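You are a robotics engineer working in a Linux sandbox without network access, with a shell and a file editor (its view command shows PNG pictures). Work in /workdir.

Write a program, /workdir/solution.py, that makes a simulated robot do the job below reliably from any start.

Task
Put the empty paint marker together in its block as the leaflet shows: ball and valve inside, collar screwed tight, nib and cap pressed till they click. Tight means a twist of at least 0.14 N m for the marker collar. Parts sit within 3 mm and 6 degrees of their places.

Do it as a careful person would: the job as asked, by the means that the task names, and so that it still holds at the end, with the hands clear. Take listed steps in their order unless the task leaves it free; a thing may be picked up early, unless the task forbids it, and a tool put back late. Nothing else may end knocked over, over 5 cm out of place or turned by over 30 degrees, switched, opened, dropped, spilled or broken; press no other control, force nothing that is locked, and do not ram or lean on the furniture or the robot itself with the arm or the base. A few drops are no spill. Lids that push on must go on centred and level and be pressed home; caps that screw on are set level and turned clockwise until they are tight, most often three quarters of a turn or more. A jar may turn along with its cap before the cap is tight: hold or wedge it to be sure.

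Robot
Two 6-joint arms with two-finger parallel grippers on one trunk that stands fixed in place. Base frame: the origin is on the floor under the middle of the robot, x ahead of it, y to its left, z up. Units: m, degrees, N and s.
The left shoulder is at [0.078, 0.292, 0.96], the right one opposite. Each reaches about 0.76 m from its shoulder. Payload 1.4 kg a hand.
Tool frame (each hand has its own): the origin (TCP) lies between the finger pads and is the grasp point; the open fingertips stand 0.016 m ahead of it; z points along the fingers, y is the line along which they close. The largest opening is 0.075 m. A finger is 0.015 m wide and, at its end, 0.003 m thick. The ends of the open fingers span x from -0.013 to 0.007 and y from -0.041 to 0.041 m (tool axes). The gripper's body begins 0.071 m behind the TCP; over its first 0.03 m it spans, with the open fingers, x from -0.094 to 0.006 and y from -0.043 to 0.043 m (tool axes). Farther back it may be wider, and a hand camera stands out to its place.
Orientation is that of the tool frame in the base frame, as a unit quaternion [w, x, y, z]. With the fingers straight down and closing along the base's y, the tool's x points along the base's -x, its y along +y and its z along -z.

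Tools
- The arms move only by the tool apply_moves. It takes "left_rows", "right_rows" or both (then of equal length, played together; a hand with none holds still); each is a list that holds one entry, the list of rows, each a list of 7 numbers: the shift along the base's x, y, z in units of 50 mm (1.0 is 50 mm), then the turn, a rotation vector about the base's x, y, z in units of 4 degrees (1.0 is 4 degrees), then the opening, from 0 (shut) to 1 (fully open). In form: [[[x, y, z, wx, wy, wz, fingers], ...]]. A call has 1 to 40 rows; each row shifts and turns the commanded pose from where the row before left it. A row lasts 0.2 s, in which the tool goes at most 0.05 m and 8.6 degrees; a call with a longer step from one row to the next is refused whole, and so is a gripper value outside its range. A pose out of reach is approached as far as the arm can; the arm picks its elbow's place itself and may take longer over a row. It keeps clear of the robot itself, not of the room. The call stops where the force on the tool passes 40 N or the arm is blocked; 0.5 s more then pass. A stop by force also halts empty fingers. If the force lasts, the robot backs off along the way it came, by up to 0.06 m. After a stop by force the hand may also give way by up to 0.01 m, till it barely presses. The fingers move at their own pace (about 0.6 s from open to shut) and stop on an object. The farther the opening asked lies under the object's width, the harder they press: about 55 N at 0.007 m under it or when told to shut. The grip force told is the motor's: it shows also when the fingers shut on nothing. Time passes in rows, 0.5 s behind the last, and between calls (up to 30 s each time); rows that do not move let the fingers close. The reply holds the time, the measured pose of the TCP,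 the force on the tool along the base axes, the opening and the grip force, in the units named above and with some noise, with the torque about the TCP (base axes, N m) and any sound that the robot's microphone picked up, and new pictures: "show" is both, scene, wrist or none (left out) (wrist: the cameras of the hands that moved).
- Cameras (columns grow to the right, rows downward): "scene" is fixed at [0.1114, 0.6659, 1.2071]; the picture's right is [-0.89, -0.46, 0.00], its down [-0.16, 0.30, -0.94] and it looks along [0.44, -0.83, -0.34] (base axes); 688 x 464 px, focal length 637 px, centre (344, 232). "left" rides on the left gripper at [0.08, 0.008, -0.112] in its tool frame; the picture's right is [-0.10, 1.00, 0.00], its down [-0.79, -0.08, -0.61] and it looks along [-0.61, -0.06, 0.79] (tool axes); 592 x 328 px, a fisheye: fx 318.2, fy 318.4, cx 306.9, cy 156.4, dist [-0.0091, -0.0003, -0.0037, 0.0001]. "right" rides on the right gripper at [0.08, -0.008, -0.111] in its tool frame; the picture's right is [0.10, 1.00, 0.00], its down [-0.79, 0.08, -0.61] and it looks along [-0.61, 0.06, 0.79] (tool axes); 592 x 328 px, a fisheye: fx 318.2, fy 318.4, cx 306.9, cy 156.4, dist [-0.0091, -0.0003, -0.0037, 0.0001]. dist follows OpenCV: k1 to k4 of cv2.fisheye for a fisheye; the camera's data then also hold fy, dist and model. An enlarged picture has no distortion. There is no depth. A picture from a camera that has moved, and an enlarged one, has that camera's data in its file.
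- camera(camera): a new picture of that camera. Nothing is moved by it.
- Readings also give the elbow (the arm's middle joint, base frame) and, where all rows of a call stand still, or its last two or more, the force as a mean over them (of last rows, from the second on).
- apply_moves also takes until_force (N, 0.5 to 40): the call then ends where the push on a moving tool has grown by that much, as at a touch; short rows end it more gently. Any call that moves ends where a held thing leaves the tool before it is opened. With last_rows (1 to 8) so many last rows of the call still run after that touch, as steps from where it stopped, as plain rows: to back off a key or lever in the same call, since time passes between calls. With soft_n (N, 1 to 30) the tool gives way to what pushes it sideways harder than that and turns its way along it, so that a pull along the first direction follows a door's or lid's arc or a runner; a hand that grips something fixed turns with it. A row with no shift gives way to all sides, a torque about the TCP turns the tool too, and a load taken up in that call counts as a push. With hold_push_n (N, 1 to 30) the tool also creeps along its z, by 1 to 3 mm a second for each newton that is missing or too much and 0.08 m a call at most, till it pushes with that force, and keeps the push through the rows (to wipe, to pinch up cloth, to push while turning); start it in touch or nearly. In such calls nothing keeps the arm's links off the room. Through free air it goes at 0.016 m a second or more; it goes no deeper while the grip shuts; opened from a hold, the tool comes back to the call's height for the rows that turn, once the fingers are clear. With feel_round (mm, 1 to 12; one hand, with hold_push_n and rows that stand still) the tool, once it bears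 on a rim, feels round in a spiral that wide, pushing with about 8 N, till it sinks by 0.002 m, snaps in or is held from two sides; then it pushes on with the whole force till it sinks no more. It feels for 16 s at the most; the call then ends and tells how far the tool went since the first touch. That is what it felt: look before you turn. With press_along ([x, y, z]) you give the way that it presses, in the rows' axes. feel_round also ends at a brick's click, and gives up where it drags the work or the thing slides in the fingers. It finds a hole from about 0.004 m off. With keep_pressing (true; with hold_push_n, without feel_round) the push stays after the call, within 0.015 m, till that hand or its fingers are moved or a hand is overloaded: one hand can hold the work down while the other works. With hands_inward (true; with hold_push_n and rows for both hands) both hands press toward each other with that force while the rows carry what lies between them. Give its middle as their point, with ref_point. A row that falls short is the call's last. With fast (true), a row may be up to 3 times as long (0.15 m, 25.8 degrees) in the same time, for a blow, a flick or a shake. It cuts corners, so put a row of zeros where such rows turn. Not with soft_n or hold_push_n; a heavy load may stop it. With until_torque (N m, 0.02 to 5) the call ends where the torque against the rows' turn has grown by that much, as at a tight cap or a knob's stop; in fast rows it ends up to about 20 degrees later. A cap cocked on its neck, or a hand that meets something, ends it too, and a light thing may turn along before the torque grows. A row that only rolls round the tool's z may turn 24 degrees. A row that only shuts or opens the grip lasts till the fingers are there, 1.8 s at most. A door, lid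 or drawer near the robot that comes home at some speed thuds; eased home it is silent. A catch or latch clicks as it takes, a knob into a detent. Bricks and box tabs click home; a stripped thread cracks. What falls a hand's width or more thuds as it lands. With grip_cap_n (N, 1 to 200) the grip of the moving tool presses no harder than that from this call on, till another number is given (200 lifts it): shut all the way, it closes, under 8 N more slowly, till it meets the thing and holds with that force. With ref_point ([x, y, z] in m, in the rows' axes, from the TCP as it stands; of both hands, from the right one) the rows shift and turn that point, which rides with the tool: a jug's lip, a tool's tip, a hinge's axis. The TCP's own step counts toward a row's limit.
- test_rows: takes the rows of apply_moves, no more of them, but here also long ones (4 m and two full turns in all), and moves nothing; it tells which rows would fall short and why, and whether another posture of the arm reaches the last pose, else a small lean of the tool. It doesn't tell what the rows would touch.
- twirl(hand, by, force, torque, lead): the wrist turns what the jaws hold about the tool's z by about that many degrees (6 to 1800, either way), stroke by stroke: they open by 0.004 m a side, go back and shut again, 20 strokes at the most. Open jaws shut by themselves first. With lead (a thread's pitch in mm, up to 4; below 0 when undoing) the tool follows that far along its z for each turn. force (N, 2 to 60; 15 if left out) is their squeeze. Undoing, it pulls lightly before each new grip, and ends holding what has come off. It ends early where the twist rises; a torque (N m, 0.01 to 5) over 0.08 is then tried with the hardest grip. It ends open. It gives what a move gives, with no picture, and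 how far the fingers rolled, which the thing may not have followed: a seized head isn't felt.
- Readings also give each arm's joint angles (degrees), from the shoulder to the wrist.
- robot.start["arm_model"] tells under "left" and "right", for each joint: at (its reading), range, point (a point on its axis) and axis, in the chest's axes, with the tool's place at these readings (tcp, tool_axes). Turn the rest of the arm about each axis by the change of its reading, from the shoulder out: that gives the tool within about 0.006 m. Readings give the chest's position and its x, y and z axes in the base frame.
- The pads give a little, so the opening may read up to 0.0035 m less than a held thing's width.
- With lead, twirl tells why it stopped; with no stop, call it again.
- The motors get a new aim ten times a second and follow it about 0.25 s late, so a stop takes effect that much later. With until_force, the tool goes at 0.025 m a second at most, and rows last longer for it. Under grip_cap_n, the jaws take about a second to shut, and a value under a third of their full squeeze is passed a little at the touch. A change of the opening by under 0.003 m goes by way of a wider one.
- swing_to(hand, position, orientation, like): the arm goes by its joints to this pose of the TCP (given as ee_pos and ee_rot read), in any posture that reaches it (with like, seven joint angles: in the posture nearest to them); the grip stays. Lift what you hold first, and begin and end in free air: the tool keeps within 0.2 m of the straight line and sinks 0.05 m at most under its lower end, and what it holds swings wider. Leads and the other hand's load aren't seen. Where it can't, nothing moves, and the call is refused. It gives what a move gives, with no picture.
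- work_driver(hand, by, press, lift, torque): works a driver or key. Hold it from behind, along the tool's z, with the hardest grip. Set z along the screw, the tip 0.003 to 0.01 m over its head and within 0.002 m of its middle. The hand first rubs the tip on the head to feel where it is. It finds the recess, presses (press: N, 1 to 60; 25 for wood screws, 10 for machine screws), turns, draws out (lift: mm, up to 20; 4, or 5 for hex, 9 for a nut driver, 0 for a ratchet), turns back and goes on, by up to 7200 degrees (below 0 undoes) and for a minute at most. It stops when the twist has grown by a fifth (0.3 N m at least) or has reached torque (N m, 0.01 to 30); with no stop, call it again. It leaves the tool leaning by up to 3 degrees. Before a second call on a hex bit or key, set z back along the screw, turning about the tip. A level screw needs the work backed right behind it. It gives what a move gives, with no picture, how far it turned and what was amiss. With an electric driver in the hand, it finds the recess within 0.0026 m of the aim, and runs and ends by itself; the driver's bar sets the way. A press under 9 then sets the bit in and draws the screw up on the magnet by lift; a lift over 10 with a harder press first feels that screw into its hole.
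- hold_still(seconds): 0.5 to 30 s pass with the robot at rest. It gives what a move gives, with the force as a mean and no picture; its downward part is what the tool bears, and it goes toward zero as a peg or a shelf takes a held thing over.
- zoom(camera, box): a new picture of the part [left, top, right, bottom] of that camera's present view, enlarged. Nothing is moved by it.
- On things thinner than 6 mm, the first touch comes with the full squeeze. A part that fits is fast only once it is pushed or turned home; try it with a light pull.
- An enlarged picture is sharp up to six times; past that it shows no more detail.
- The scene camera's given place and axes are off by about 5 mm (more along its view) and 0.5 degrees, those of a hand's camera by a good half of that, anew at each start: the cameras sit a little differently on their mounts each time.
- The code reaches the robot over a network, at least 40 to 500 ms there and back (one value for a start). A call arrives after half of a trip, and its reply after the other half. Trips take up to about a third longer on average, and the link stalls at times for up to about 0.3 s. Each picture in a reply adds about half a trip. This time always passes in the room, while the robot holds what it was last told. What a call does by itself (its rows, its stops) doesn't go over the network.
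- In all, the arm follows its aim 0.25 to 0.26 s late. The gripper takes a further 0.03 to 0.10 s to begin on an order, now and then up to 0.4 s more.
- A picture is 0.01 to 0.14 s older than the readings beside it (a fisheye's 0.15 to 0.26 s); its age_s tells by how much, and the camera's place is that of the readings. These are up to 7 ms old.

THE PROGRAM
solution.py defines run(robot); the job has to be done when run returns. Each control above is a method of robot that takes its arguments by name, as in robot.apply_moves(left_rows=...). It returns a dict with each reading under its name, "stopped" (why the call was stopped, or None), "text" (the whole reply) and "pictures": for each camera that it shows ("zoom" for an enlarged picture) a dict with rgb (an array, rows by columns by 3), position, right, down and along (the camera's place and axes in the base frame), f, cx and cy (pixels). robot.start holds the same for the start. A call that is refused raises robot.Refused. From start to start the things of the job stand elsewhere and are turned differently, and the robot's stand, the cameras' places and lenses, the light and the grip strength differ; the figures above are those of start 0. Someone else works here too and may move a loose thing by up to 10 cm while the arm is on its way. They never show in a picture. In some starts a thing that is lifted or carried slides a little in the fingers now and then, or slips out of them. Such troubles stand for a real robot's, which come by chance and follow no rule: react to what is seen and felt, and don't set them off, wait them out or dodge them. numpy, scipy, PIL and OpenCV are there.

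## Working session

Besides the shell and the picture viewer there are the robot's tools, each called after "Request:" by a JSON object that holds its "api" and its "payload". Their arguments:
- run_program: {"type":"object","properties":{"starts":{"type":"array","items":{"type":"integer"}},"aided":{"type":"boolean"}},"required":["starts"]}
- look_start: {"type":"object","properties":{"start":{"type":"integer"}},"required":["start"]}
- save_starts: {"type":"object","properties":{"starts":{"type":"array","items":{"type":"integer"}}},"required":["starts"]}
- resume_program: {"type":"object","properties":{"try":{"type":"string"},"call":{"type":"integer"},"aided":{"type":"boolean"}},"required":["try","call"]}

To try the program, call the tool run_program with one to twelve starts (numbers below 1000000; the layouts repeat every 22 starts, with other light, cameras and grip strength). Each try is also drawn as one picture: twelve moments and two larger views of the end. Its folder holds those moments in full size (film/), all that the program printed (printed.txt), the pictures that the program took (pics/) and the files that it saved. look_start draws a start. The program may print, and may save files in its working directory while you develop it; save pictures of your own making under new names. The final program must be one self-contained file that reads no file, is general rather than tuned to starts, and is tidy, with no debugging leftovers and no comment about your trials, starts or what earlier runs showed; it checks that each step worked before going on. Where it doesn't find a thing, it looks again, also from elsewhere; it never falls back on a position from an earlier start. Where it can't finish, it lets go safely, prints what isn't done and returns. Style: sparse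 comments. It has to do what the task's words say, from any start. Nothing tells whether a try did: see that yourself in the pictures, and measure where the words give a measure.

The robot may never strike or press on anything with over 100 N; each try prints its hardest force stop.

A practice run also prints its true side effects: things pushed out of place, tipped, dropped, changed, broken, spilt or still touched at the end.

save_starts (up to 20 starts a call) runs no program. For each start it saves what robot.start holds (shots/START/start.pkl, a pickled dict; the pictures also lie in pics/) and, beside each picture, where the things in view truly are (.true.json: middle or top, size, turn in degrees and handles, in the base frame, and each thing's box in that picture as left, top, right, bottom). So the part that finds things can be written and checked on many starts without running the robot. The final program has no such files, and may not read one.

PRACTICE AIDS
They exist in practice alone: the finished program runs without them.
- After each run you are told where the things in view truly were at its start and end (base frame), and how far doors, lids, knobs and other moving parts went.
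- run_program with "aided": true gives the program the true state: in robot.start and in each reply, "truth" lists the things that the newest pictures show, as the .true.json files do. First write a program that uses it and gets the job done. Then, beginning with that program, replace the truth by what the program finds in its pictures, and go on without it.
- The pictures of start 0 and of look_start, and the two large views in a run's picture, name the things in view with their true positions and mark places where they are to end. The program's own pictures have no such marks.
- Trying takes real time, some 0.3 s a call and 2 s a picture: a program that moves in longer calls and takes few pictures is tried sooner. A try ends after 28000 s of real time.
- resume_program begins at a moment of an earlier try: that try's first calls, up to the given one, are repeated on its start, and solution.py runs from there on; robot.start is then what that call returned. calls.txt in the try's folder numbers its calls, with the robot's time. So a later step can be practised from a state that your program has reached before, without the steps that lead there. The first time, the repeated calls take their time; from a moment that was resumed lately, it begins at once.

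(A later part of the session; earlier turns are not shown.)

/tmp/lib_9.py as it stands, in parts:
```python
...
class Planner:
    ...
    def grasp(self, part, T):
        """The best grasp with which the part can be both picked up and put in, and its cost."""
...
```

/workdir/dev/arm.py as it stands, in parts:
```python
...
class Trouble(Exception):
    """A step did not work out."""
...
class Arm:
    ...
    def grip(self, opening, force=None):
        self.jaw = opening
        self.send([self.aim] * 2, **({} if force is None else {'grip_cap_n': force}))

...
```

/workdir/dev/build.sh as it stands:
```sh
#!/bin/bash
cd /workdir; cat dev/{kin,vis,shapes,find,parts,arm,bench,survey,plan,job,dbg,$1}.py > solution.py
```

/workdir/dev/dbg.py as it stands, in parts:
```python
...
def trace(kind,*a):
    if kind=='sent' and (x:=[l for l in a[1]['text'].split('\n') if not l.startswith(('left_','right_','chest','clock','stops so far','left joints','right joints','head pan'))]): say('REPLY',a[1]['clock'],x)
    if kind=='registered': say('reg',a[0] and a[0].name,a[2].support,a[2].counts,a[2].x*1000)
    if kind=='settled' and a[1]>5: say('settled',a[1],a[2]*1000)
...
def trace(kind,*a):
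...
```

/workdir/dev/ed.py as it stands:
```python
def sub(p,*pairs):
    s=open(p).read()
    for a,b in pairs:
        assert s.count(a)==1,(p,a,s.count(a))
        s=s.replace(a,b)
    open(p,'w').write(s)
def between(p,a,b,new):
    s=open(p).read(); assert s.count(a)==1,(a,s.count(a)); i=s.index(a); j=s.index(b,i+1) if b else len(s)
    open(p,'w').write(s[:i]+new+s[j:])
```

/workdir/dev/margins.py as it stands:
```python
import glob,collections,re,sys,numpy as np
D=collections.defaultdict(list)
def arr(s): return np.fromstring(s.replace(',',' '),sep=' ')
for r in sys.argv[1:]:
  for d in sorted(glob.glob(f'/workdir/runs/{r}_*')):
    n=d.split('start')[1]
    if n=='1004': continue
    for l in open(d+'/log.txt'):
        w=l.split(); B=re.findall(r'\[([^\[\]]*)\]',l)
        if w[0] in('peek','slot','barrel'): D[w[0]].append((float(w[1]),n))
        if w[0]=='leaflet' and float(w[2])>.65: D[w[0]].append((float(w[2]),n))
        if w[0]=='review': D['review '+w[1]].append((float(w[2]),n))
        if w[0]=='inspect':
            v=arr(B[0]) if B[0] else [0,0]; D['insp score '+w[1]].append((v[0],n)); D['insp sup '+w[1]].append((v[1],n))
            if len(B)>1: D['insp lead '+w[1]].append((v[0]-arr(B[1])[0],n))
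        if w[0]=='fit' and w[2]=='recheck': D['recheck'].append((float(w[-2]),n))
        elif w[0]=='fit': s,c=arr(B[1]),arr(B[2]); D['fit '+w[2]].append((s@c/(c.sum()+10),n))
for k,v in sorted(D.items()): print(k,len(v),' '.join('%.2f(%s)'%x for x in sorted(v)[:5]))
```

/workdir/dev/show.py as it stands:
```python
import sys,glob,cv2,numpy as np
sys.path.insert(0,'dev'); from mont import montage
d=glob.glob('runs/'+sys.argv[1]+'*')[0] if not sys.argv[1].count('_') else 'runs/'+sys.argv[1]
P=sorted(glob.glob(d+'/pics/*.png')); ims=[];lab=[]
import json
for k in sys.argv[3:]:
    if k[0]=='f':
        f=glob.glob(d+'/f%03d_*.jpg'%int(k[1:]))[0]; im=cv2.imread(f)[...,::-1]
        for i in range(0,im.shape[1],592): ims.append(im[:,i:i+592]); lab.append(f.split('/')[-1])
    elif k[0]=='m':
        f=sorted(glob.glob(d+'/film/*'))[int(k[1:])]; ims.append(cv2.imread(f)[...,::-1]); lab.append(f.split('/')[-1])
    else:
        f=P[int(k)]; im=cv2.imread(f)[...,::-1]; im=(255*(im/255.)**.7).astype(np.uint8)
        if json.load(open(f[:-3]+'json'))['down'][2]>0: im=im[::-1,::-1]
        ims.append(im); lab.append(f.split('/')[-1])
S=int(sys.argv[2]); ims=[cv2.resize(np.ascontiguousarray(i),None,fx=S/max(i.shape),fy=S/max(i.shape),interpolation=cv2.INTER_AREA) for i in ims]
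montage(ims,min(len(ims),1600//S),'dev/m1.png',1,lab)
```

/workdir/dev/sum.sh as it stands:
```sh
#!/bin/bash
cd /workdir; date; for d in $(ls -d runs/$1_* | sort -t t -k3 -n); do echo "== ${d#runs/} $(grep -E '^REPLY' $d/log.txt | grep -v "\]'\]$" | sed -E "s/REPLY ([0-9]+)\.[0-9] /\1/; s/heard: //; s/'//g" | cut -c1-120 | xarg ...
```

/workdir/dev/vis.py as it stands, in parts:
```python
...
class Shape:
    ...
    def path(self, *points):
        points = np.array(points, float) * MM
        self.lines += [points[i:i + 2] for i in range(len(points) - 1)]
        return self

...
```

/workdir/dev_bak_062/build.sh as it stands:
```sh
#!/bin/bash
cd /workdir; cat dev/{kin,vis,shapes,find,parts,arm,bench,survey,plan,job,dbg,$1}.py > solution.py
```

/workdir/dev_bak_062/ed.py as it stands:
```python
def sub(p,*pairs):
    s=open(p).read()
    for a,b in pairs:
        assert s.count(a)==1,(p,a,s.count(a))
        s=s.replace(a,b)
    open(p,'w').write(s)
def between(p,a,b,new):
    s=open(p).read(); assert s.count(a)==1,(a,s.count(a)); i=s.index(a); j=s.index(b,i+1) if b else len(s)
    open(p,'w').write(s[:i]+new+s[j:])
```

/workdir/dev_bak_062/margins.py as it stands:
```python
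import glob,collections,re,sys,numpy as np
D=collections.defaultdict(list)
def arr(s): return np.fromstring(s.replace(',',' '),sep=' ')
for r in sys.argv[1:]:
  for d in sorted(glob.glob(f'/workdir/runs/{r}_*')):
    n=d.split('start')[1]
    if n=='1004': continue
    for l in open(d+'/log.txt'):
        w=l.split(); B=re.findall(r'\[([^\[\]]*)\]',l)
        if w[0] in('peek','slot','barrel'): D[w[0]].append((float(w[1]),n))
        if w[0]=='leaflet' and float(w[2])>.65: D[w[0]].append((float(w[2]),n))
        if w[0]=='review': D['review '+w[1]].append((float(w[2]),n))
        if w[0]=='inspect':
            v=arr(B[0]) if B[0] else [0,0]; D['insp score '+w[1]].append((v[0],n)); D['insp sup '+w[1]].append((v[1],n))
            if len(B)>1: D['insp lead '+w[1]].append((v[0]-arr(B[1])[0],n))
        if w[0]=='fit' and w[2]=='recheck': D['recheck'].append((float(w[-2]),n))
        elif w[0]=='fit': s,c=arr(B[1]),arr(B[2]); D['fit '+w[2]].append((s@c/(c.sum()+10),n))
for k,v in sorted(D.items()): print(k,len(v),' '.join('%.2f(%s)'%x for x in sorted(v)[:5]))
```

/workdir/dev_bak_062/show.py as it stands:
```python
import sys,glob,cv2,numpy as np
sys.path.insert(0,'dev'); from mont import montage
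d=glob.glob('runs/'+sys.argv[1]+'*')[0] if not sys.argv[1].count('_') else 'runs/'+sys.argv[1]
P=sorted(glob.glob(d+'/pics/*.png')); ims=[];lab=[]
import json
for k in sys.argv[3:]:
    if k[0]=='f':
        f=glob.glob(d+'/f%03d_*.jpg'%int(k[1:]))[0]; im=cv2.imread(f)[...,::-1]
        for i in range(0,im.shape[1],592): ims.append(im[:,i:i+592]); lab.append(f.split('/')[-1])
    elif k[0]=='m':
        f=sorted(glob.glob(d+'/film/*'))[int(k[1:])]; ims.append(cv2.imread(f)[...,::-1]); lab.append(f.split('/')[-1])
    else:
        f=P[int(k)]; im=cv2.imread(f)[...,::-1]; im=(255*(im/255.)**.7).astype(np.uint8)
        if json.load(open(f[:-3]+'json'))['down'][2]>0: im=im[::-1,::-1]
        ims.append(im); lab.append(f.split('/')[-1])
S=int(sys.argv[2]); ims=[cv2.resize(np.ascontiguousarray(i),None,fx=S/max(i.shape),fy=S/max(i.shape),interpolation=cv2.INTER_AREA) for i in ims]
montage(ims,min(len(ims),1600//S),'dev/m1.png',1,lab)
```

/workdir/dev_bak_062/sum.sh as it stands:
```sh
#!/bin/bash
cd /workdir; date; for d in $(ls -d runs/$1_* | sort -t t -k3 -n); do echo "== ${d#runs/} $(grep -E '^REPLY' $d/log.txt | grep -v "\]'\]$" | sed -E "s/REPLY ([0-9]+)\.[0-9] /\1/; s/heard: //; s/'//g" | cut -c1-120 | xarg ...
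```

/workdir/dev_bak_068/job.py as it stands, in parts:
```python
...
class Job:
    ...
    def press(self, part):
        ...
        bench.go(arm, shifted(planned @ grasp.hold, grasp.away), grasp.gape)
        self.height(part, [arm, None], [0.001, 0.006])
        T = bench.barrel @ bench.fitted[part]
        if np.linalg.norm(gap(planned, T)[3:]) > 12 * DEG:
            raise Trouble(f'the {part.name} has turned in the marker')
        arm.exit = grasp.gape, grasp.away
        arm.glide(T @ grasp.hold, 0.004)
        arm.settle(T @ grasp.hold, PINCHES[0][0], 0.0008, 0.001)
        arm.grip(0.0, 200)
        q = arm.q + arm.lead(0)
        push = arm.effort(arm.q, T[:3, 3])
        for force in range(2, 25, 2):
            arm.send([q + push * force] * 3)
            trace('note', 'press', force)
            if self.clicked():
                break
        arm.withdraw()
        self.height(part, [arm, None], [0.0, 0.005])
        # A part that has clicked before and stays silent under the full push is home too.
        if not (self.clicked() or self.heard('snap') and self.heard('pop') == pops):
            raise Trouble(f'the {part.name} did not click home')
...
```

Request:
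{"api": "run_program", "payload": {"starts": [139185,490902,556356,485279,737145,499301,310407,737817,725310,297925,126187,413368]}}

```text
start 139185: the program ran to its end; ended at 945 s after 624 calls; force stops 0; side effects: none; picture: runs/071_start139185/film.png
truly, at the start (base frame, m): mixing ball middle [0.404, 0.17, 0.763], turned 9.0 degrees; marker valve middle [0.511, -0.023, 0.775], turned -43.0 degrees; marker collar middle [0.529, 0.148, 0.753], turned 140.0 degrees; felt nib middle [0.304, 0.037, 0.757], turned -117.0 degrees; jumbo marker cap middle [0.56, 0.011, 0.782], turned -158.0 degrees; empty marker barrel middle [0.438, 0.071, 0.81], turned -45.0 degrees; marker filling board middle [0.438, 0.071, 0.767], turned -45.0 degrees; paint marker leaflet middle [0.58, 0.296, 0.873], turned -51.0 degrees
truly, at the end (base frame, m): marker valve middle [0.439, 0.071, 0.857], turned -43.0 degrees; marker collar middle [0.438, 0.071, 0.871], turned 154.0 degrees; felt nib middle [0.438, 0.071, 0.895], turned -27.0 degrees; jumbo marker cap middle [0.438, 0.071, 0.893], turned -138.0 degrees; paint marker leaflet middle [0.58, 0.296, 0.873], turned -51.0 degrees; empty marker barrel middle [0.438, 0.071, 0.81], turned -44.0 degrees; marker filling board middle [0.438, 0.071, 0.767], turned -45.0 degrees

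start 490902: the program ran to its end; ended at 1115 s after 612 calls; force stops 0; side effects: none; picture: runs/071_start490902/film.png
truly, at the start (base frame, m): mixing ball middle [0.525, 0.108, 0.763], turned -113.0 degrees; marker valve middle [0.475, 0.222, 0.748], turned -167.0 degrees; marker collar middle [0.456, -0.051, 0.78], turned -29.0 degrees; felt nib middle [0.482, 0.044, 0.775], turned -90.0 degrees; jumbo marker cap middle [0.506, -0.236, 0.754], turned -11.0 degrees; empty marker barrel middle [0.51, -0.01, 0.81], turned -90.0 degrees; marker filling board middle [0.51, -0.01, 0.767], turned -90.0 degrees; paint marker leaflet middle [0.703, 0.102, 0.873], turned -86.0 degrees
truly, at the end (base frame, m): marker valve middle [0.508, -0.009, 0.857], turned 111.0 degrees; marker collar middle [0.509, -0.008, 0.871], turned -32.0 degrees; felt nib middle [0.509, -0.008, 0.895], turned -32.0 degrees; jumbo marker cap middle [0.509, -0.008, 0.893], turned 131.0 degrees; empty marker barrel middle [0.509, -0.008, 0.81], turned -90.0 degrees

start 556356: the program ran to its end; ended at 1320 s after 748 calls; force stops 0; side effects: none; picture: runs/071_start556356/film.png
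truly, at the start (base frame, m): marker valve middle [0.513, -0.043, 0.757], turned 60.0 degrees; marker collar middle [0.595, -0.105, 0.78], turned 40.0 degrees; felt nib middle [0.363, 0.049, 0.757], turned -135.0 degrees; jumbo marker cap middle [0.526, 0.214, 0.754], turned -50.0 degrees; empty marker barrel middle [0.509, 0.071, 0.81], turned -45.0 degrees; marker filling board middle [0.509, 0.071, 0.767], turned -45.0 degrees; paint marker leaflet middle [0.617, 0.31, 0.873], turned -49.0 degrees
truly, at the end (base frame, m): marker valve middle [0.508, 0.072, 0.857], turned 82.0 degrees; marker collar middle [0.509, 0.072, 0.871], turned 70.0 degrees; felt nib middle [0.509, 0.072, 0.895], turned -110.0 degrees; jumbo marker cap middle [0.509, 0.072, 0.893], turned -151.0 degrees; paint marker leaflet middle [0.617, 0.31, 0.873], turned -49.0 degrees; empty marker barrel middle [0.509, 0.072, 0.81], turned -38.0 degrees; marker filling board middle [0.509, 0.072, 0.767], turned -45.0 degrees

start 485279: the program ran to its end; ended at 1098 s after 749 calls; force stops 0; side effects: none; picture: runs/071_start485279/film.png
truly, at the start (base frame, m): mixing ball middle [0.547, 0.012, 0.763], turned 156.0 degrees; marker valve middle [0.413, 0.103, 0.775], turned -155.0 degrees; marker collar middle [0.52, -0.049, 0.78], turned -79.0 degrees; felt nib middle [0.427, -0.023, 0.747], turned -179.0 degrees; jumbo marker cap middle [0.472, 0.115, 0.782], turned -59.0 degrees; empty marker barrel middle [0.438, 0.071, 0.81], turned -45.0 degrees; marker filling board middle [0.438, 0.071, 0.767], turned -45.0 degrees; paint marker leaflet middle [0.605, 0.197, 0.873], turned -42.0 degrees
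truly, at the end (base frame, m): mixing ball middle [0.442, 0.071, 0.766], turned 173.0 degrees; marker valve middle [0.438, 0.072, 0.857], turned -137.0 degrees; marker collar middle [0.438, 0.071, 0.871], turned -66.0 degrees; felt nib middle [0.438, 0.071, 0.895], turned -65.0 degrees; jumbo marker cap middle [0.438, 0.071, 0.893], turned -50.0 degrees; paint marker leaflet middle [0.605, 0.197, 0.873], turned -42.0 degrees; empty marker barrel middle [0.438, 0.071, 0.81], turned -48.0 degrees; marker filling board middle [0.438, 0.071, 0.767], turned -45.0 degrees
the left arm fell short: stopped in row 16 (left hand): the held thing left the tool; the commanded pose is now the measured one

start 737145: the program ran to its end; ended at 967 s after 622 calls; force stops 0; side effects: none; picture: runs/071_start737145/film.png
truly, at the start (base frame, m): mixing ball middle [0.404, 0.17, 0.763], turned 9.0 degrees; marker valve middle [0.511, -0.023, 0.775], turned -43.0 degrees; marker collar middle [0.529, 0.148, 0.753], turned 140.0 degrees; felt nib middle [0.304, 0.037, 0.757], turned -117.0 degrees; jumbo marker cap middle [0.56, 0.011, 0.782], turned -158.0 degrees; empty marker barrel middle [0.438, 0.071, 0.81], turned -45.0 degrees; paint marker leaflet middle [0.58, 0.296, 0.873], turned -51.0 degrees; marker filling board middle [0.438, 0.071, 0.767], turned -45.0 degrees
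truly, at the end (base frame, m): mixing ball middle [0.434, 0.069, 0.766], turned -4.0 degrees; marker valve middle [0.438, 0.071, 0.857], turned -52.0 degrees; marker collar middle [0.439, 0.071, 0.871], turned 165.0 degrees; felt nib middle [0.439, 0.071, 0.895], turned -15.0 degrees; jumbo marker cap middle [0.439, 0.071, 0.893], turned -140.0 degrees; paint marker leaflet middle [0.58, 0.296, 0.873], turned -51.0 degrees; empty marker barrel middle [0.439, 0.071, 0.81], turned -47.0 degrees; marker filling board middle [0.439, 0.071, 0.767], turned -45.0 degrees

start 499301: the program ran to its end; ended at 972 s after 639 calls; force stops 0; side effects: none; picture: runs/071_start499301/film.png
truly, at the start (base frame, m): mixing ball middle [0.565, 0.003, 0.763], turned -163.0 degrees; marker valve middle [0.574, 0.288, 0.775], turned -111.0 degrees; marker collar middle [0.497, 0.137, 0.78], turned -102.0 degrees; felt nib middle [0.418, 0.189, 0.757], turned -74.0 degrees; jumbo marker cap middle [0.398, 0.128, 0.753], turned 91.0 degrees; empty marker barrel middle [0.51, 0.09, 0.81], turned -90.0 degrees; marker filling board middle [0.51, 0.09, 0.767], turned -90.0 degrees
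truly, at the end (base frame, m): marker valve middle [0.512, 0.092, 0.857], turned -146.0 degrees; marker collar middle [0.511, 0.092, 0.871], turned -44.0 degrees; felt nib middle [0.511, 0.092, 0.895], turned -44.0 degrees; jumbo marker cap middle [0.511, 0.092, 0.893], turned -135.0 degrees; empty marker barrel middle [0.511, 0.092, 0.81], turned -91.0 degrees; marker filling board middle [0.511, 0.092, 0.767], turned -90.0 degrees

start 310407: the program ran to its end; ended at 1040 s after 654 calls; force stops 0; side effects: none; picture: runs/071_start310407/film.png
truly, at the start (base frame, m): mixing ball middle [0.575, -0.012, 0.763], turned -111.0 degrees; marker valve middle [0.485, -0.148, 0.748], turned -161.0 degrees; marker collar middle [0.426, 0.084, 0.753], turned -126.0 degrees; felt nib middle [0.355, -0.02, 0.757], turned 90.0 degrees; jumbo marker cap middle [0.231, -0.113, 0.754], turned 40.0 degrees; empty marker barrel middle [0.424, -0.085, 0.81], turned -135.0 degrees; marker filling board middle [0.424, -0.085, 0.767], turned -135.0 degrees; paint marker leaflet middle [0.572, -0.354, 0.873], turned -132.0 degrees
truly, at the end (base frame, m): marker valve middle [0.424, -0.085, 0.857], turned -38.0 degrees; marker collar middle [0.424, -0.085, 0.871], turned 39.0 degrees; felt nib middle [0.424, -0.085, 0.895], turned 39.0 degrees; jumbo marker cap middle [0.424, -0.085, 0.893], turned -14.0 degrees; paint marker leaflet middle [0.572, -0.354, 0.873], turned -132.0 degrees; empty marker barrel middle [0.424, -0.085, 0.81], turned -138.0 degrees; marker filling board middle [0.424, -0.085, 0.767], turned -135.0 degrees

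start 737817: the program ran to its end; ended at 1286 s after 774 calls; force stops 0; side effects: none; picture: runs/071_start737817/film.png
truly, at the start (base frame, m): mixing ball middle [0.547, 0.012, 0.763], turned 156.0 degrees; marker valve middle [0.413, 0.103, 0.775], turned -155.0 degrees; marker collar middle [0.52, -0.049, 0.78], turned -79.0 degrees; felt nib middle [0.427, -0.023, 0.747], turned -179.0 degrees; jumbo marker cap middle [0.472, 0.115, 0.782], turned -59.0 degrees; empty marker barrel middle [0.438, 0.071, 0.81], turned -45.0 degrees; marker filling board middle [0.438, 0.071, 0.767], turned -45.0 degrees; paint marker leaflet middle [0.605, 0.197, 0.873], turned -42.0 degrees
truly, at the end (base frame, m): marker valve middle [0.439, 0.07, 0.857], turned -106.0 degrees; marker collar middle [0.438, 0.07, 0.871], turned -66.0 degrees; felt nib middle [0.438, 0.07, 0.895], turned -66.0 degrees; jumbo marker cap middle [0.438, 0.07, 0.893], turned -36.0 degrees; paint marker leaflet middle [0.605, 0.197, 0.873], turned -42.0 degrees; empty marker barrel middle [0.438, 0.07, 0.81], turned -45.0 degrees; marker filling board middle [0.438, 0.071, 0.767], turned -45.0 degrees
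the left arm fell short: stopped in row 3 (left hand): the held thing left the tool; the commanded pose is now the measured one

start 725310: the program ran to its end; ended at 850 s after 607 calls; force stops 0; side effects: none; picture: runs/071_start725310/film.png
truly, at the start (base frame, m): marker valve middle [0.457, 0.097, 0.775], turned -41.0 degrees; marker collar middle [0.604, -0.093, 0.78], turned -16.0 degrees; felt nib middle [0.461, -0.044, 0.757], turned -79.0 degrees; jumbo marker cap middle [0.494, 0.199, 0.764], turned -18.0 degrees; empty marker barrel middle [0.509, 0.071, 0.81], turned -45.0 degrees; marker filling board middle [0.509, 0.071, 0.767], turned -45.0 degrees
truly, at the end (base frame, m): marker valve middle [0.512, 0.074, 0.857], turned -48.0 degrees; marker collar middle [0.512, 0.074, 0.871], turned 12.0 degrees; felt nib middle [0.512, 0.074, 0.895], turned 13.0 degrees; jumbo marker cap middle [0.512, 0.074, 0.893], turned -37.0 degrees; empty marker barrel middle [0.512, 0.074, 0.81], turned -45.0 degrees; marker filling board middle [0.512, 0.074, 0.767], turned -45.0 degrees; paint marker leaflet middle [0.752, 0.236, 0.873], turned -42.0 degrees

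start 297925: the program ran to its end; ended at 1030 s after 617 calls; force stops 0; side effects: none; picture: runs/071_start297925/film.png
truly, at the start (base frame, m): mixing ball middle [0.541, -0.152, 0.763], turned -167.0 degrees; marker valve middle [0.554, -0.002, 0.775], turned -96.0 degrees; marker collar middle [0.489, -0.114, 0.78], turned 100.0 degrees; felt nib middle [0.529, 0.082, 0.775], turned -86.0 degrees; jumbo marker cap middle [0.453, 0.168, 0.782], turned 101.0 degrees; empty marker barrel middle [0.51, 0.04, 0.81], turned -90.0 degrees; marker filling board middle [0.51, 0.04, 0.767], turned -90.0 degrees
truly, at the end (base frame, m): marker valve middle [0.509, 0.04, 0.857], turned -154.0 degrees; marker collar middle [0.51, 0.04, 0.871], turned 116.0 degrees; felt nib middle [0.51, 0.04, 0.895], turned -64.0 degrees; jumbo marker cap middle [0.51, 0.04, 0.893], turned 81.0 degrees; empty marker barrel middle [0.51, 0.04, 0.81], turned -91.0 degrees

start 126187: the program ran to its end; ended at 1241 s after 675 calls; force stops 0; side effects: none; picture: runs/071_start126187/film.png
truly, at the start (base frame, m): mixing ball middle [0.463, -0.151, 0.763], turned -123.0 degrees; marker valve middle [0.466, 0.036, 0.775], turned 27.0 degrees; marker collar middle [0.458, -0.094, 0.78], turned -164.0 degrees; felt nib middle [0.5, -0.002, 0.775], turned 168.0 degrees; jumbo marker cap middle [0.54, -0.128, 0.782], turned -92.0 degrees; empty marker barrel middle [0.51, 0.04, 0.81], turned -90.0 degrees; marker filling board middle [0.51, 0.04, 0.767], turned -90.0 degrees
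truly, at the end (base frame, m): marker valve middle [0.509, 0.037, 0.857], turned 1.0 degrees; marker collar middle [0.508, 0.037, 0.871], turned -148.0 degrees; felt nib middle [0.508, 0.037, 0.895], turned 32.0 degrees; jumbo marker cap middle [0.508, 0.037, 0.893], turned -74.0 degrees; empty marker barrel middle [0.508, 0.037, 0.81], turned -90.0 degrees

start 413368: the program ran to its end; ended at 972 s after 588 calls; force stops 0; side effects: none; picture: runs/071_start413368/film.png
truly, at the start (base frame, m): marker valve middle [0.494, 0.076, 0.775], turned 129.0 degrees; marker collar middle [0.534, -0.056, 0.78], turned 4.0 degrees; felt nib middle [0.336, -0.062, 0.757], turned -104.0 degrees; jumbo marker cap middle [0.435, -0.018, 0.782], turned 160.0 degrees; empty marker barrel middle [0.424, -0.085, 0.81], turned -135.0 degrees; marker filling board middle [0.424, -0.085, 0.767], turned -135.0 degrees; paint marker leaflet middle [0.561, -0.322, 0.873], turned -124.0 degrees
truly, at the end (base frame, m): marker valve middle [0.424, -0.085, 0.857], turned 113.0 degrees; marker collar middle [0.424, -0.085, 0.871], turned 1.0 degrees; felt nib middle [0.424, -0.085, 0.895], turned -179.0 degrees; jumbo marker cap middle [0.424, -0.085, 0.893], turned -174.0 degrees; paint marker leaflet middle [0.561, -0.322, 0.873], turned -124.0 degrees; empty marker barrel middle [0.424, -0.085, 0.81], turned -138.0 degrees; marker filling board middle [0.424, -0.085, 0.767], turned -135.0 degrees
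```

```bash
cd /workdir && dev/sum.sh 071; python dev/margins.py 071 2>&1 | cut -d' ' -f1-7 | tail -30
```

```text
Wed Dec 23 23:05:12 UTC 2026
== 071_start126187 227[thud] 1038[snap] 1227[snap] DONE True
== 071_start139185 169[thud] 818[snap] 934[snap] DONE True
== 071_start297925 198[thud] 869[snap] 1016[snap] DONE True
== 071_start310407 185[thud] 826[snap] 1029[snap] DONE True
== 071_start413368 201[thud] 803[snap] 960[snap] DONE True
== 071_start485279 194[thud] 698[thud, stopped in row 16 (left hand): the held thing left the tool; the commanded pose is now the measured one] 950[snap] 1087[snap] DONE True
  1 TROUBLE the left arm fell short: stopped in row 16 (left hand): the held thing left the tool; the commanded pose is now the measured one [attempt, g, install, put
== 071_start490902 229[thud] 934[snap] 1101[snap] DONE True
== 071_start499301 193[thud] 810[snap] 961[snap] DONE True
== 071_start556356 215[thud] 1057[snap] 1306[snap] DONE True
== 071_start725310 169[thud] 725[snap] 839[snap] DONE True
== 071_start737145 182[thud] 831[snap] 955[snap] DONE True
== 071_start737817 185[thud] 907[thud, stopped in row 3 (left hand): the held thing left the tool; the commanded pose is now the measured one] 1145[snap] 1274[snap] DONE True
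  1 TROUBLE the left arm fell short: stopped in row 3 (left hand): the held thing left the tool; the commanded pose is now the measured one [attempt, g, install, put_
barrel 15 0.74(490902) 0.75(297925) 0.79(126187) 0.79(413368) 0.79(737145)
fit ball 24 0.62(490902) 0.65(499301) 0.65(490902) 0.67(725310)
fit cap 66 0.67(126187) 0.69(413368) 0.71(413368) 0.71(737817)
fit collar 194 0.61(310407) 0.63(499301) 0.64(310407) 0.69(297925)
fit nib 71 0.13(737817) 0.34(485279) 0.44(485279) 0.65(499301)
fit valve 37 0.57(490902) 0.59(310407) 0.62(490902) 0.63(490902)
insp lead cap 14 0.14(310407) 0.15(499301) 0.16(556356)
insp lead collar 9 0.57(413368) 0.57(490902) 0.62(126187)
insp lead nib 4 0.09(737817) 0.16(485279) 0.18(737817)
insp lead valve 1 0.56(490902)
insp score ball 12 1.37(413368) 1.40(499301) 1.42(490902)
insp score cap 14 1.74(126187) 1.74(413368) 1.74(485279)
insp score collar 14 1.15(737145) 1.17(139185) 1.21(310407)
insp score nib 15 1.63(485279) 1.64(297925) 1.68(310407)
insp score valve 15 0.92(737817) 1.49(310407) 1.50(737817)
insp sup ball 12 0.65(139185) 0.65(556356) 0.66(413368)
insp sup cap 14 0.74(310407) 0.76(310407) 0.78(556356)
insp sup collar 14 0.66(310407) 0.76(737145) 0.77(139185)
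insp sup nib 15 0.74(737817) 0.75(310407) 0.76(126187)
insp sup valve 15 0.48(737817) 0.71(737817) 0.72(737817)
leaflet 12 0.78(413368) 0.79(737145) 0.80(725310) 0.80(490902) 0.80(139185)
peek 12 0.84(556356) 0.85(310407) 0.85(297925) 0.85(737145) 0.85(490902)
recheck 138 0.63(556356) 0.65(126187) 0.65(413368) 0.65(490902) 0.66(310407)
review cap 68 0.68(310407) 0.68(310407) 0.69(310407) 0.69(310407)
review collar 22 0.80(737145) 0.80(490902) 0.80(737145) 0.81(490902)
review nib 50 0.71(485279) 0.72(737817) 0.72(485279) 0.74(485279)
review valve 8 0.78(737145) 0.78(310407) 0.82(126187) 0.83(485279)
slot 14 0.87(485279) 0.91(499301) 0.91(737817) 0.91(737145) 0.92(310407)
```

```bash
cd /workdir && awk '/#### nib/,/#### cap/' runs/071_start485279/log.txt | grep -v "^reg \|^review" | cut -c1-190 | head -50; grep -n "inspect valve" runs/071_start737817/log.txt
```

```text
#### nib cpu 70
CHECKPOINT 3ins1 412
track [ 0.17 -0.19  0.   -0.   -0.   -0.06] (0.9013029220576636, 0.70916619181094)
watch [-0.27  0.01 -0.   -2.82 -3.76 -0.  ] [0.81 0.86] [True]
slot 0.9260714677397687 112.6465911947602
inspect nib 3 [array([ 1.63,  0.83, -0.04]), array([ 1.47,  0.68, -0.01]), array([ 1.28,  0.46, -0.02])]
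cost inf
pick nib left [-0.02 -1.    0.04  0.02] (0.03454391112331022, 0.04454391112331022, array([-0.01, -0.01,  0.06]))
fit 26 recheck [ 0.21  0.02  0.83 -1.67 -0.08  0.63] 0.887605866364219 0
fit 27 recheck [-0.18  0.27 -0.97  3.74  2.07 -0.08] 0.7801560592217381 0
gripped nib 0.0332
REPLY 698.1 ['heard: thud', 'stopped in row 16 (left hand): the held thing left the tool; the commanded pose is now the measured one']
TROUBLE the left arm fell short: stopped in row 16 (left hand): the held thing left the tool; the commanded pose is now the measured one ['attempt', 'g', 'install', 'put_in', 'fetch', 'set_d
CHECKPOINT 3ins2 457
track [-0.05 -0.01  0.   -0.   -0.    0.04] (0.8983580414901737, 0.7079932844655136)
watch [-0.31  0.25  0.   -1.48 -5.11 -0.  ] [0.6  0.42 0.8  0.83] [True, True]
fit 28 nib [  0.8    0.79  12.32  15.17 -10.83   1.72] [0.12 0.52] [51. 82.]
watch [-0.34 -0.01 -0.   -3.99 -0.91 -0.  ] [0.82 0.86] [True]
slot 0.8661648449827588 -67.3167309053845
detected [('cap', np.float64(1.82), array([472.52, 125.36, 781.31]), 1), ('nib', np.float64(1.57), array([260.73, 320.53, 744.22]), 0)]
barrel 0.8783261104978248
inspect nib 3 [array([ 1.79,  0.84, -0.03]), array([1.57, 0.62, 0.12])]
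cost 4.712688350919238
pick nib left [-0.97  0.   -0.26  0.03] (0.015, 0.031, array([ 0.  , -0.01,  0.06]))
fit 29 recheck [ 0.3  -0.85 -0.03 -1.84 -1.72 -0.25] 0.8893795014322703 0
fit 30 recheck [-0.02 -0.42  0.28  1.    1.13  0.22] 0.8339052228415561 0
settled 6 [ 0.45 -0.23 -0.57  6.94 -9.35 -7.35]
gripped nib 0.014
watch [-0.25  0.19 -0.01 18.92 -2.18  0.  ] [0.   0.58 0.72 0.39] [False, True, True]
unplaced 0.6400360297000101 [ 0. 86.] [0.04 3.1  0.02]
fit 31 nib [ 0.66  4.6  -2.88 -7.1  -3.24 -4.2 ] [0.74 0.61] [84. 10.]
watch [-0.21  0.26 -0.01  4.97 -3.19  0.  ] [0.95 0.8  0.73 0.  ] [False, True, True]
unplaced 0.8118910277198611 [  0. 112.] [-0.3   0.65  0.57]
fit 32 nib [-0.07  0.42 -2.78  1.44  1.01  5.03] [0.29 0.68 0.8 ] [84. 60.  8.]
aimed [ 1.54 -0.62 -1.09]
settled 21 [  0.71   0.3   -0.28 -18.88 -18.79 -61.91]
watch [-0.16  0.25 -0.01 11.92 -0.49  0.  ] [0.9  0.73 0.73 0.43] [False, True, True]
unplaced 0.7735449293505354 [ 0. 79.] [-0.51  0.8   0.8 ]
fit 33 nib [ 1.93 -4.76  2.95  3.12  1.37 -1.87] [0.73 0.75] [66. 14.]
aimed [ 4.04 -0.82  5.09]
settled 15 [  0.16   0.43   0.05  -5.96  -8.07 -42.99]
watch [-0.22  0.3  -0.01 11.58 -0.61  0.  ] [0.94 0.75 0.78 0.49] [False, True, True]
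unplaced 0.7661208927633626 [  0. 117.] [-1.03  0.25  0.57]
fit 34 nib [ 0.35 -0.65  0.76  2.1   0.62  0.15] [0.8  0.72 0.53] [111.  72.  16.]
aimed [ 1.25 -0.22  2.47]
swing 0 [ 0.24 -0.3  -2.89]
swing 0 [-0.86 -0.22 -3.98]
dip [-0.86 -0.22 -3.98]
lower [ 0.87  0.23 -8.78]
lower [  1.11  -0.16 -11.64]
34:inspect valve 2 [array([0.92, 0.48, 1.  ])]
38:inspect valve 3 [array([1.65, 0.71, 0.14])]
44:inspect valve 3 [array([1.5 , 0.72, 0.13])]
```

```bash
cd /workdir && rm -f dev/m1.png; python dev/show.py 071_start485279 390 f28 f31 f32
```

```text
(no output)
```

View /workdir/dev/m1.png

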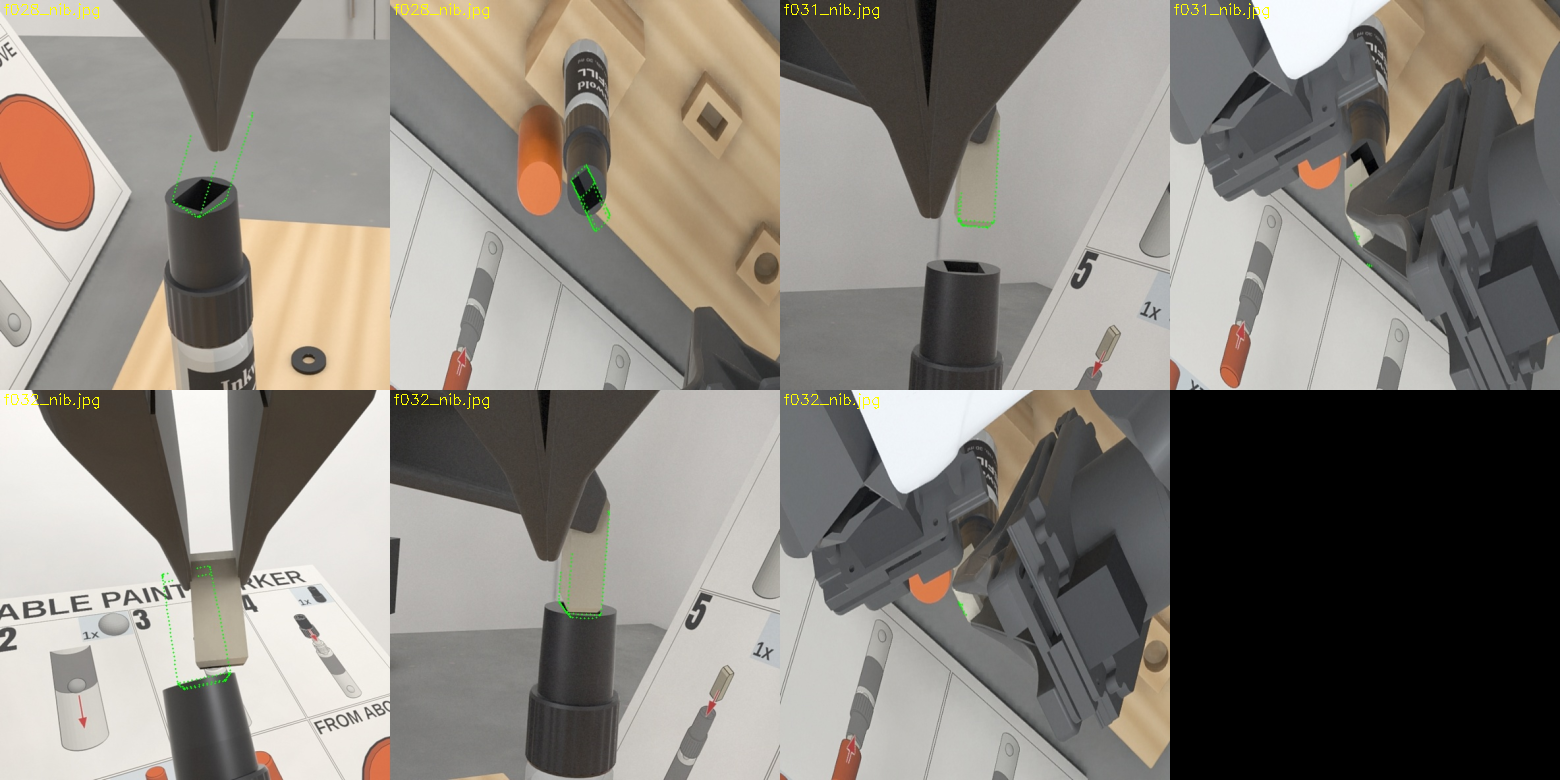

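```bash
cd /workdir && python - <<'E'
import sys; sys.path.insert(0,'/workdir/dev')
from ed import sub,between
sub('/workdir/dev/job.py',('''        arm.grip(0.0, 200)
''','''        arm.grip(0.0, 200)
        trace('note', 'press grip', part.name, arm.opening, grasp.width)
        if arm.opening < 0.3 * grasp.width:
            raise Trouble(f'the fingers missed the {part.name}')
'''))
E
dev/build.sh e15
```

```text
(no output)
```

Request:
{"api": "run_program", "payload": {"starts": [76958,559654,626909,70059,835626,647868,571956,586645,878100,57088,696893,111385]}}

```text
start 76958: the program ran to its end; ended at 1159 s after 645 calls; force stops 0; side effects: none; picture: runs/072_start76958/film.png
truly, at the start (base frame, m): mixing ball middle [0.52, -0.199, 0.763], turned -63.0 degrees; marker valve middle [0.546, 0.131, 0.775], turned -43.0 degrees; marker collar middle [0.674, -0.161, 0.753], turned -87.0 degrees; felt nib middle [0.475, 0.096, 0.757], turned -178.0 degrees; jumbo marker cap middle [0.503, 0.179, 0.782], turned -72.0 degrees; empty marker barrel middle [0.56, -0.01, 0.81], turned -90.0 degrees; marker filling board middle [0.56, -0.01, 0.767], turned -90.0 degrees
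truly, at the end (base frame, m): mixing ball middle [0.555, -0.009, 0.766], turned -39.0 degrees; marker valve middle [0.559, -0.01, 0.857], turned -61.0 degrees; marker collar middle [0.559, -0.01, 0.871], turned -105.0 degrees; felt nib middle [0.559, -0.01, 0.895], turned -105.0 degrees; jumbo marker cap middle [0.559, -0.01, 0.893], turned -86.0 degrees

start 559654: the program ran to its end; ended at 934 s after 632 calls; force stops 0; side effects: none; picture: runs/072_start559654/film.png
truly, at the start (base frame, m): mixing ball middle [0.481, 0.088, 0.763], turned -103.0 degrees; marker valve middle [0.53, -0.023, 0.775], turned 133.0 degrees; marker collar middle [0.458, 0.164, 0.762], turned -120.0 degrees; felt nib middle [0.442, -0.078, 0.757], turned -100.0 degrees; jumbo marker cap middle [0.452, -0.012, 0.782], turned -15.0 degrees; empty marker barrel middle [0.438, 0.071, 0.81], turned -45.0 degrees; marker filling board middle [0.438, 0.071, 0.767], turned -45.0 degrees
truly, at the end (base frame, m): marker valve middle [0.438, 0.07, 0.857], turned 152.0 degrees; marker collar middle [0.438, 0.071, 0.871], turned -135.0 degrees; felt nib middle [0.438, 0.071, 0.895], turned -135.0 degrees; jumbo marker cap middle [0.438, 0.071, 0.893], turned 4.0 degrees; paint marker leaflet middle [0.616, 0.28, 0.873], turned -41.0 degrees; empty marker barrel middle [0.438, 0.071, 0.81], turned -45.0 degrees; marker filling board middle [0.438, 0.07, 0.767], turned -45.0 degrees

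start 626909: the program ran to its end; ended at 992 s after 653 calls; force stops 0; side effects: none; picture: runs/072_start626909/film.png
truly, at the start (base frame, m): mixing ball middle [0.565, 0.225, 0.763], turned 59.0 degrees; marker valve middle [0.434, 0.211, 0.757], turned 126.0 degrees; marker collar middle [0.564, 0.018, 0.78], turned 152.0 degrees; felt nib middle [0.513, 0.096, 0.775], turned -123.0 degrees; jumbo marker cap middle [0.487, 0.211, 0.782], turned 154.0 degrees; empty marker barrel middle [0.51, 0.04, 0.81], turned -90.0 degrees; marker filling board middle [0.51, 0.04, 0.767], turned -90.0 degrees
truly, at the end (base frame, m): marker valve middle [0.509, 0.04, 0.857], turned 111.0 degrees; marker collar middle [0.509, 0.04, 0.871], turned 94.0 degrees; jumbo marker cap middle [0.509, 0.04, 0.893], turned 146.0 degrees; empty marker barrel middle [0.509, 0.04, 0.81], turned -93.0 degrees

start 70059: the program ran to its end; ended at 1140 s after 673 calls; force stops 0; side effects: none; picture: runs/072_start70059/film.png
truly, at the start (base frame, m): mixing ball middle [0.565, 0.003, 0.763], turned -163.0 degrees; marker valve middle [0.574, 0.288, 0.775], turned -111.0 degrees; marker collar middle [0.497, 0.137, 0.78], turned -102.0 degrees; felt nib middle [0.418, 0.189, 0.757], turned -74.0 degrees; jumbo marker cap middle [0.398, 0.128, 0.753], turned 91.0 degrees; empty marker barrel middle [0.51, 0.09, 0.81], turned -90.0 degrees; marker filling board middle [0.51, 0.09, 0.767], turned -90.0 degrees
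truly, at the end (base frame, m): marker valve middle [0.511, 0.091, 0.857], turned -136.0 degrees; marker collar middle [0.511, 0.091, 0.871], turned -48.0 degrees; felt nib middle [0.511, 0.091, 0.895], turned -48.0 degrees; jumbo marker cap middle [0.511, 0.091, 0.893], turned -136.0 degrees; empty marker barrel middle [0.511, 0.091, 0.81], turned -86.0 degrees; marker filling board middle [0.51, 0.091, 0.767], turned -90.0 degrees

start 835626: the program ran to its end; ended at 877 s after 633 calls; force stops 0; side effects: none; picture: runs/072_start835626/film.png
truly, at the start (base frame, m): mixing ball middle [0.538, 0.167, 0.763], turned -108.0 degrees; marker valve middle [0.582, 0.169, 0.775], turned 52.0 degrees; marker collar middle [0.481, 0.163, 0.762], turned 114.0 degrees; felt nib middle [0.498, 0.032, 0.775], turned -74.0 degrees; jumbo marker cap middle [0.53, -0.098, 0.782], turned -72.0 degrees; empty marker barrel middle [0.56, 0.04, 0.81], turned -90.0 degrees; marker filling board middle [0.56, 0.04, 0.767], turned -90.0 degrees
truly, at the end (base frame, m): marker valve middle [0.56, 0.041, 0.857], turned 39.0 degrees; marker collar middle [0.56, 0.04, 0.871], turned 107.0 degrees; felt nib middle [0.56, 0.04, 0.895], turned -73.0 degrees; jumbo marker cap middle [0.56, 0.04, 0.893], turned -53.0 degrees; empty marker barrel middle [0.56, 0.04, 0.81], turned -90.0 degrees

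start 647868: the program ran to its end; ended at 1256 s after 699 calls; force stops 0; side effects: none; picture: runs/072_start647868/film.png
truly, at the start (base frame, m): mixing ball middle [0.503, 0.025, 0.763], turned -13.0 degrees; marker valve middle [0.443, 0.045, 0.757], turned 122.0 degrees; marker collar middle [0.348, 0.009, 0.753], turned 58.0 degrees; felt nib middle [0.325, -0.01, 0.745], turned 110.0 degrees; jumbo marker cap middle [0.414, -0.142, 0.782], turned -153.0 degrees; empty marker barrel middle [0.424, -0.085, 0.81], turned -135.0 degrees; marker filling board middle [0.424, -0.085, 0.767], turned -135.0 degrees; paint marker leaflet middle [0.628, -0.257, 0.873], turned -133.0 degrees
truly, at the end (base frame, m): marker valve middle [0.425, -0.085, 0.857], turned 105.0 degrees; marker collar middle [0.424, -0.085, 0.871], turned -169.0 degrees; felt nib middle [0.424, -0.085, 0.895], turned -169.0 degrees; jumbo marker cap middle [0.424, -0.085, 0.893], turned -171.0 degrees; paint marker leaflet middle [0.628, -0.257, 0.873], turned -133.0 degrees; empty marker barrel middle [0.424, -0.085, 0.81], turned -136.0 degrees; marker filling board middle [0.424, -0.085, 0.767], turned -135.0 degrees
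the left arm fell short: stopped in row 14 (left hand): the held thing left the tool; the commanded pose is now the measured one

start 571956: the program ran to its end; ended at 1064 s after 684 calls; force stops 0; side effects: none; picture: runs/072_start571956/film.png
truly, at the start (base frame, m): mixing ball middle [0.538, 0.167, 0.763], turned -108.0 degrees; marker valve middle [0.582, 0.169, 0.775], turned 52.0 degrees; marker collar middle [0.481, 0.163, 0.762], turned 114.0 degrees; felt nib middle [0.498, 0.032, 0.775], turned -74.0 degrees; jumbo marker cap middle [0.53, -0.098, 0.782], turned -72.0 degrees; empty marker barrel middle [0.56, 0.04, 0.81], turned -90.0 degrees; marker filling board middle [0.56, 0.04, 0.767], turned -90.0 degrees
truly, at the end (base frame, m): marker valve middle [0.56, 0.039, 0.857], turned 32.0 degrees; marker collar middle [0.56, 0.039, 0.871], turned 101.0 degrees; felt nib middle [0.56, 0.039, 0.895], turned -79.0 degrees; jumbo marker cap middle [0.56, 0.039, 0.893], turned -59.0 degrees; empty marker barrel middle [0.56, 0.039, 0.81], turned -86.0 degrees

start 586645: the program ran to its end; ended at 1315 s after 733 calls; force stops 1, the hardest at 54 N; side effects: none; picture: runs/072_start586645/film.png
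truly, at the start (base frame, m): mixing ball middle [0.547, 0.092, 0.763], turned -6.0 degrees; marker valve middle [0.579, 0.135, 0.775], turned -46.0 degrees; marker collar middle [0.459, -0.088, 0.753], turned 89.0 degrees; felt nib middle [0.465, 0.001, 0.757], turned -19.0 degrees; jumbo marker cap middle [0.524, -0.301, 0.753], turned -173.0 degrees; empty marker barrel middle [0.56, -0.06, 0.81], turned -90.0 degrees; marker filling board middle [0.56, -0.06, 0.767], turned -90.0 degrees
truly, at the end (base frame, m): marker valve middle [0.558, -0.058, 0.857], turned -61.0 degrees; marker collar middle [0.558, -0.058, 0.871], turned 18.0 degrees; felt nib middle [0.558, -0.058, 0.895], turned 18.0 degrees; jumbo marker cap middle [0.49, -0.335, 0.754], turned -85.0 degrees; empty marker barrel middle [0.558, -0.058, 0.81], turned -90.0 degrees; marker filling board middle [0.558, -0.058, 0.767], turned -90.0 degrees; paint marker leaflet middle [0.821, -0.067, 0.873], turned -91.0 degrees
the cap catches on the nib
the right arm fell short: stopped in row 6 (right hand): the force on the tool passed its limit at 54 N (the readings are from after the stop); the commanded pose is now the measured one
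the right arm fell short: stopped in row 1 (right hand): the arm was blocked; the commanded pose is now the measured one
the right arm fell short: out of reach
the right arm fell short: out of reach
the right arm fell short: out of reach
the right arm fell short: out of reach
the right arm fell short: out of reach
the right arm fell short: out of reach
the right arm fell short: out of reach
the right arm fell short: out of reach
the right arm fell short: out of reach
the right arm fell short: out of reach
the right arm fell short: out of reach
the right arm fell short: out of reach
the right arm fell short: out of reach
the right arm fell short: out of reach
the right arm fell short: out of reach
the right arm fell short: out of reach
the right arm fell short: out of reach
the right arm fell short: out of reach
the right arm fell short: out of reach
the right arm fell short: out of reach
the right arm fell short: out of reach
the right arm fell short: out of reach
FAILED cap

start 878100: the program ran to its end; ended at 986 s after 684 calls; force stops 0; side effects: none; picture: runs/072_start878100/film.png
truly, at the start (base frame, m): mixing ball middle [0.48, 0.033, 0.763], turned 110.0 degrees; marker valve middle [0.457, 0.097, 0.775], turned -41.0 degrees; marker collar middle [0.604, -0.093, 0.78], turned -16.0 degrees; felt nib middle [0.461, -0.044, 0.757], turned -79.0 degrees; jumbo marker cap middle [0.494, 0.199, 0.764], turned -18.0 degrees; empty marker barrel middle [0.509, 0.071, 0.81], turned -45.0 degrees; marker filling board middle [0.509, 0.071, 0.767], turned -45.0 degrees
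truly, at the end (base frame, m): marker valve middle [0.511, 0.072, 0.857], turned -44.0 degrees; marker collar middle [0.511, 0.073, 0.871], turned 14.0 degrees; felt nib middle [0.511, 0.073, 0.895], turned 15.0 degrees; jumbo marker cap middle [0.511, 0.073, 0.893], turned -49.0 degrees; empty marker barrel middle [0.511, 0.073, 0.81], turned -45.0 degrees; marker filling board middle [0.511, 0.073, 0.767], turned -45.0 degrees; paint marker leaflet middle [0.752, 0.236, 0.873], turned -42.0 degrees

start 57088: the program ran to its end; ended at 1046 s after 716 calls; force stops 0; side effects: none; picture: runs/072_start57088/film.png
truly, at the start (base frame, m): mixing ball middle [0.459, 0.17, 0.763], turned 44.0 degrees; marker valve middle [0.513, -0.043, 0.757], turned 60.0 degrees; marker collar middle [0.595, -0.105, 0.78], turned 40.0 degrees; felt nib middle [0.363, 0.049, 0.757], turned -135.0 degrees; jumbo marker cap middle [0.527, 0.214, 0.754], turned -50.0 degrees; empty marker barrel middle [0.509, 0.071, 0.81], turned -45.0 degrees; marker filling board middle [0.509, 0.071, 0.767], turned -45.0 degrees; paint marker leaflet middle [0.617, 0.31, 0.873], turned -49.0 degrees
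truly, at the end (base frame, m): marker valve middle [0.508, 0.071, 0.857], turned 76.0 degrees; marker collar middle [0.508, 0.071, 0.871], turned 46.0 degrees; felt nib middle [0.508, 0.071, 0.895], turned -135.0 degrees; jumbo marker cap middle [0.508, 0.071, 0.893], turned -165.0 degrees; paint marker leaflet middle [0.617, 0.31, 0.873], turned -49.0 degrees; empty marker barrel middle [0.508, 0.071, 0.81], turned -44.0 degrees; marker filling board middle [0.509, 0.071, 0.767], turned -45.0 degrees

start 696893: the program ran to its end; ended at 1064 s after 669 calls; force stops 0; side effects: none; picture: runs/072_start696893/film.png
truly, at the start (base frame, m): mixing ball middle [0.419, 0.172, 0.763], turned 164.0 degrees; marker valve middle [0.513, -0.071, 0.775], turned -15.0 degrees; marker collar middle [0.628, 0.017, 0.753], turned 135.0 degrees; felt nib middle [0.436, -0.091, 0.757], turned 59.0 degrees; jumbo marker cap middle [0.422, -0.057, 0.753], turned 139.0 degrees; empty marker barrel middle [0.438, 0.071, 0.81], turned -45.0 degrees; marker filling board middle [0.438, 0.071, 0.767], turned -45.0 degrees; paint marker leaflet middle [0.634, 0.17, 0.873], turned -41.0 degrees
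truly, at the end (base frame, m): marker valve middle [0.438, 0.071, 0.857], turned 4.0 degrees; marker collar middle [0.438, 0.071, 0.871], turned 89.0 degrees; felt nib middle [0.438, 0.071, 0.895], turned 90.0 degrees; jumbo marker cap middle [0.438, 0.071, 0.893], turned -166.0 degrees; empty marker barrel middle [0.438, 0.071, 0.81], turned -43.0 degrees; paint marker leaflet middle [0.634, 0.17, 0.873], turned -41.0 degrees; marker filling board middle [0.438, 0.07, 0.767], turned -45.0 degrees

start 111385: the program ran to its end; ended at 1375 s after 690 calls; force stops 0; side effects: none; picture: runs/072_start111385/film.png
truly, at the start (base frame, m): mixing ball middle [0.419, 0.172, 0.763], turned 164.0 degrees; marker valve middle [0.513, -0.071, 0.775], turned -15.0 degrees; marker collar middle [0.628, 0.017, 0.753], turned 135.0 degrees; felt nib middle [0.436, -0.091, 0.757], turned 59.0 degrees; jumbo marker cap middle [0.422, -0.057, 0.753], turned 139.0 degrees; empty marker barrel middle [0.438, 0.071, 0.81], turned -45.0 degrees; marker filling board middle [0.438, 0.071, 0.767], turned -45.0 degrees; paint marker leaflet middle [0.634, 0.17, 0.873], turned -41.0 degrees
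truly, at the end (base frame, m): marker valve middle [0.438, 0.07, 0.857], turned 2.0 degrees; marker collar middle [0.438, 0.07, 0.871], turned 91.0 degrees; felt nib middle [0.438, 0.07, 0.895], turned 92.0 degrees; jumbo marker cap middle [0.438, 0.07, 0.893], turned -157.0 degrees; empty marker barrel middle [0.438, 0.07, 0.81], turned -43.0 degrees; paint marker leaflet middle [0.634, 0.17, 0.873], turned -41.0 degrees; marker filling board middle [0.438, 0.07, 0.767], turned -45.0 degrees
```

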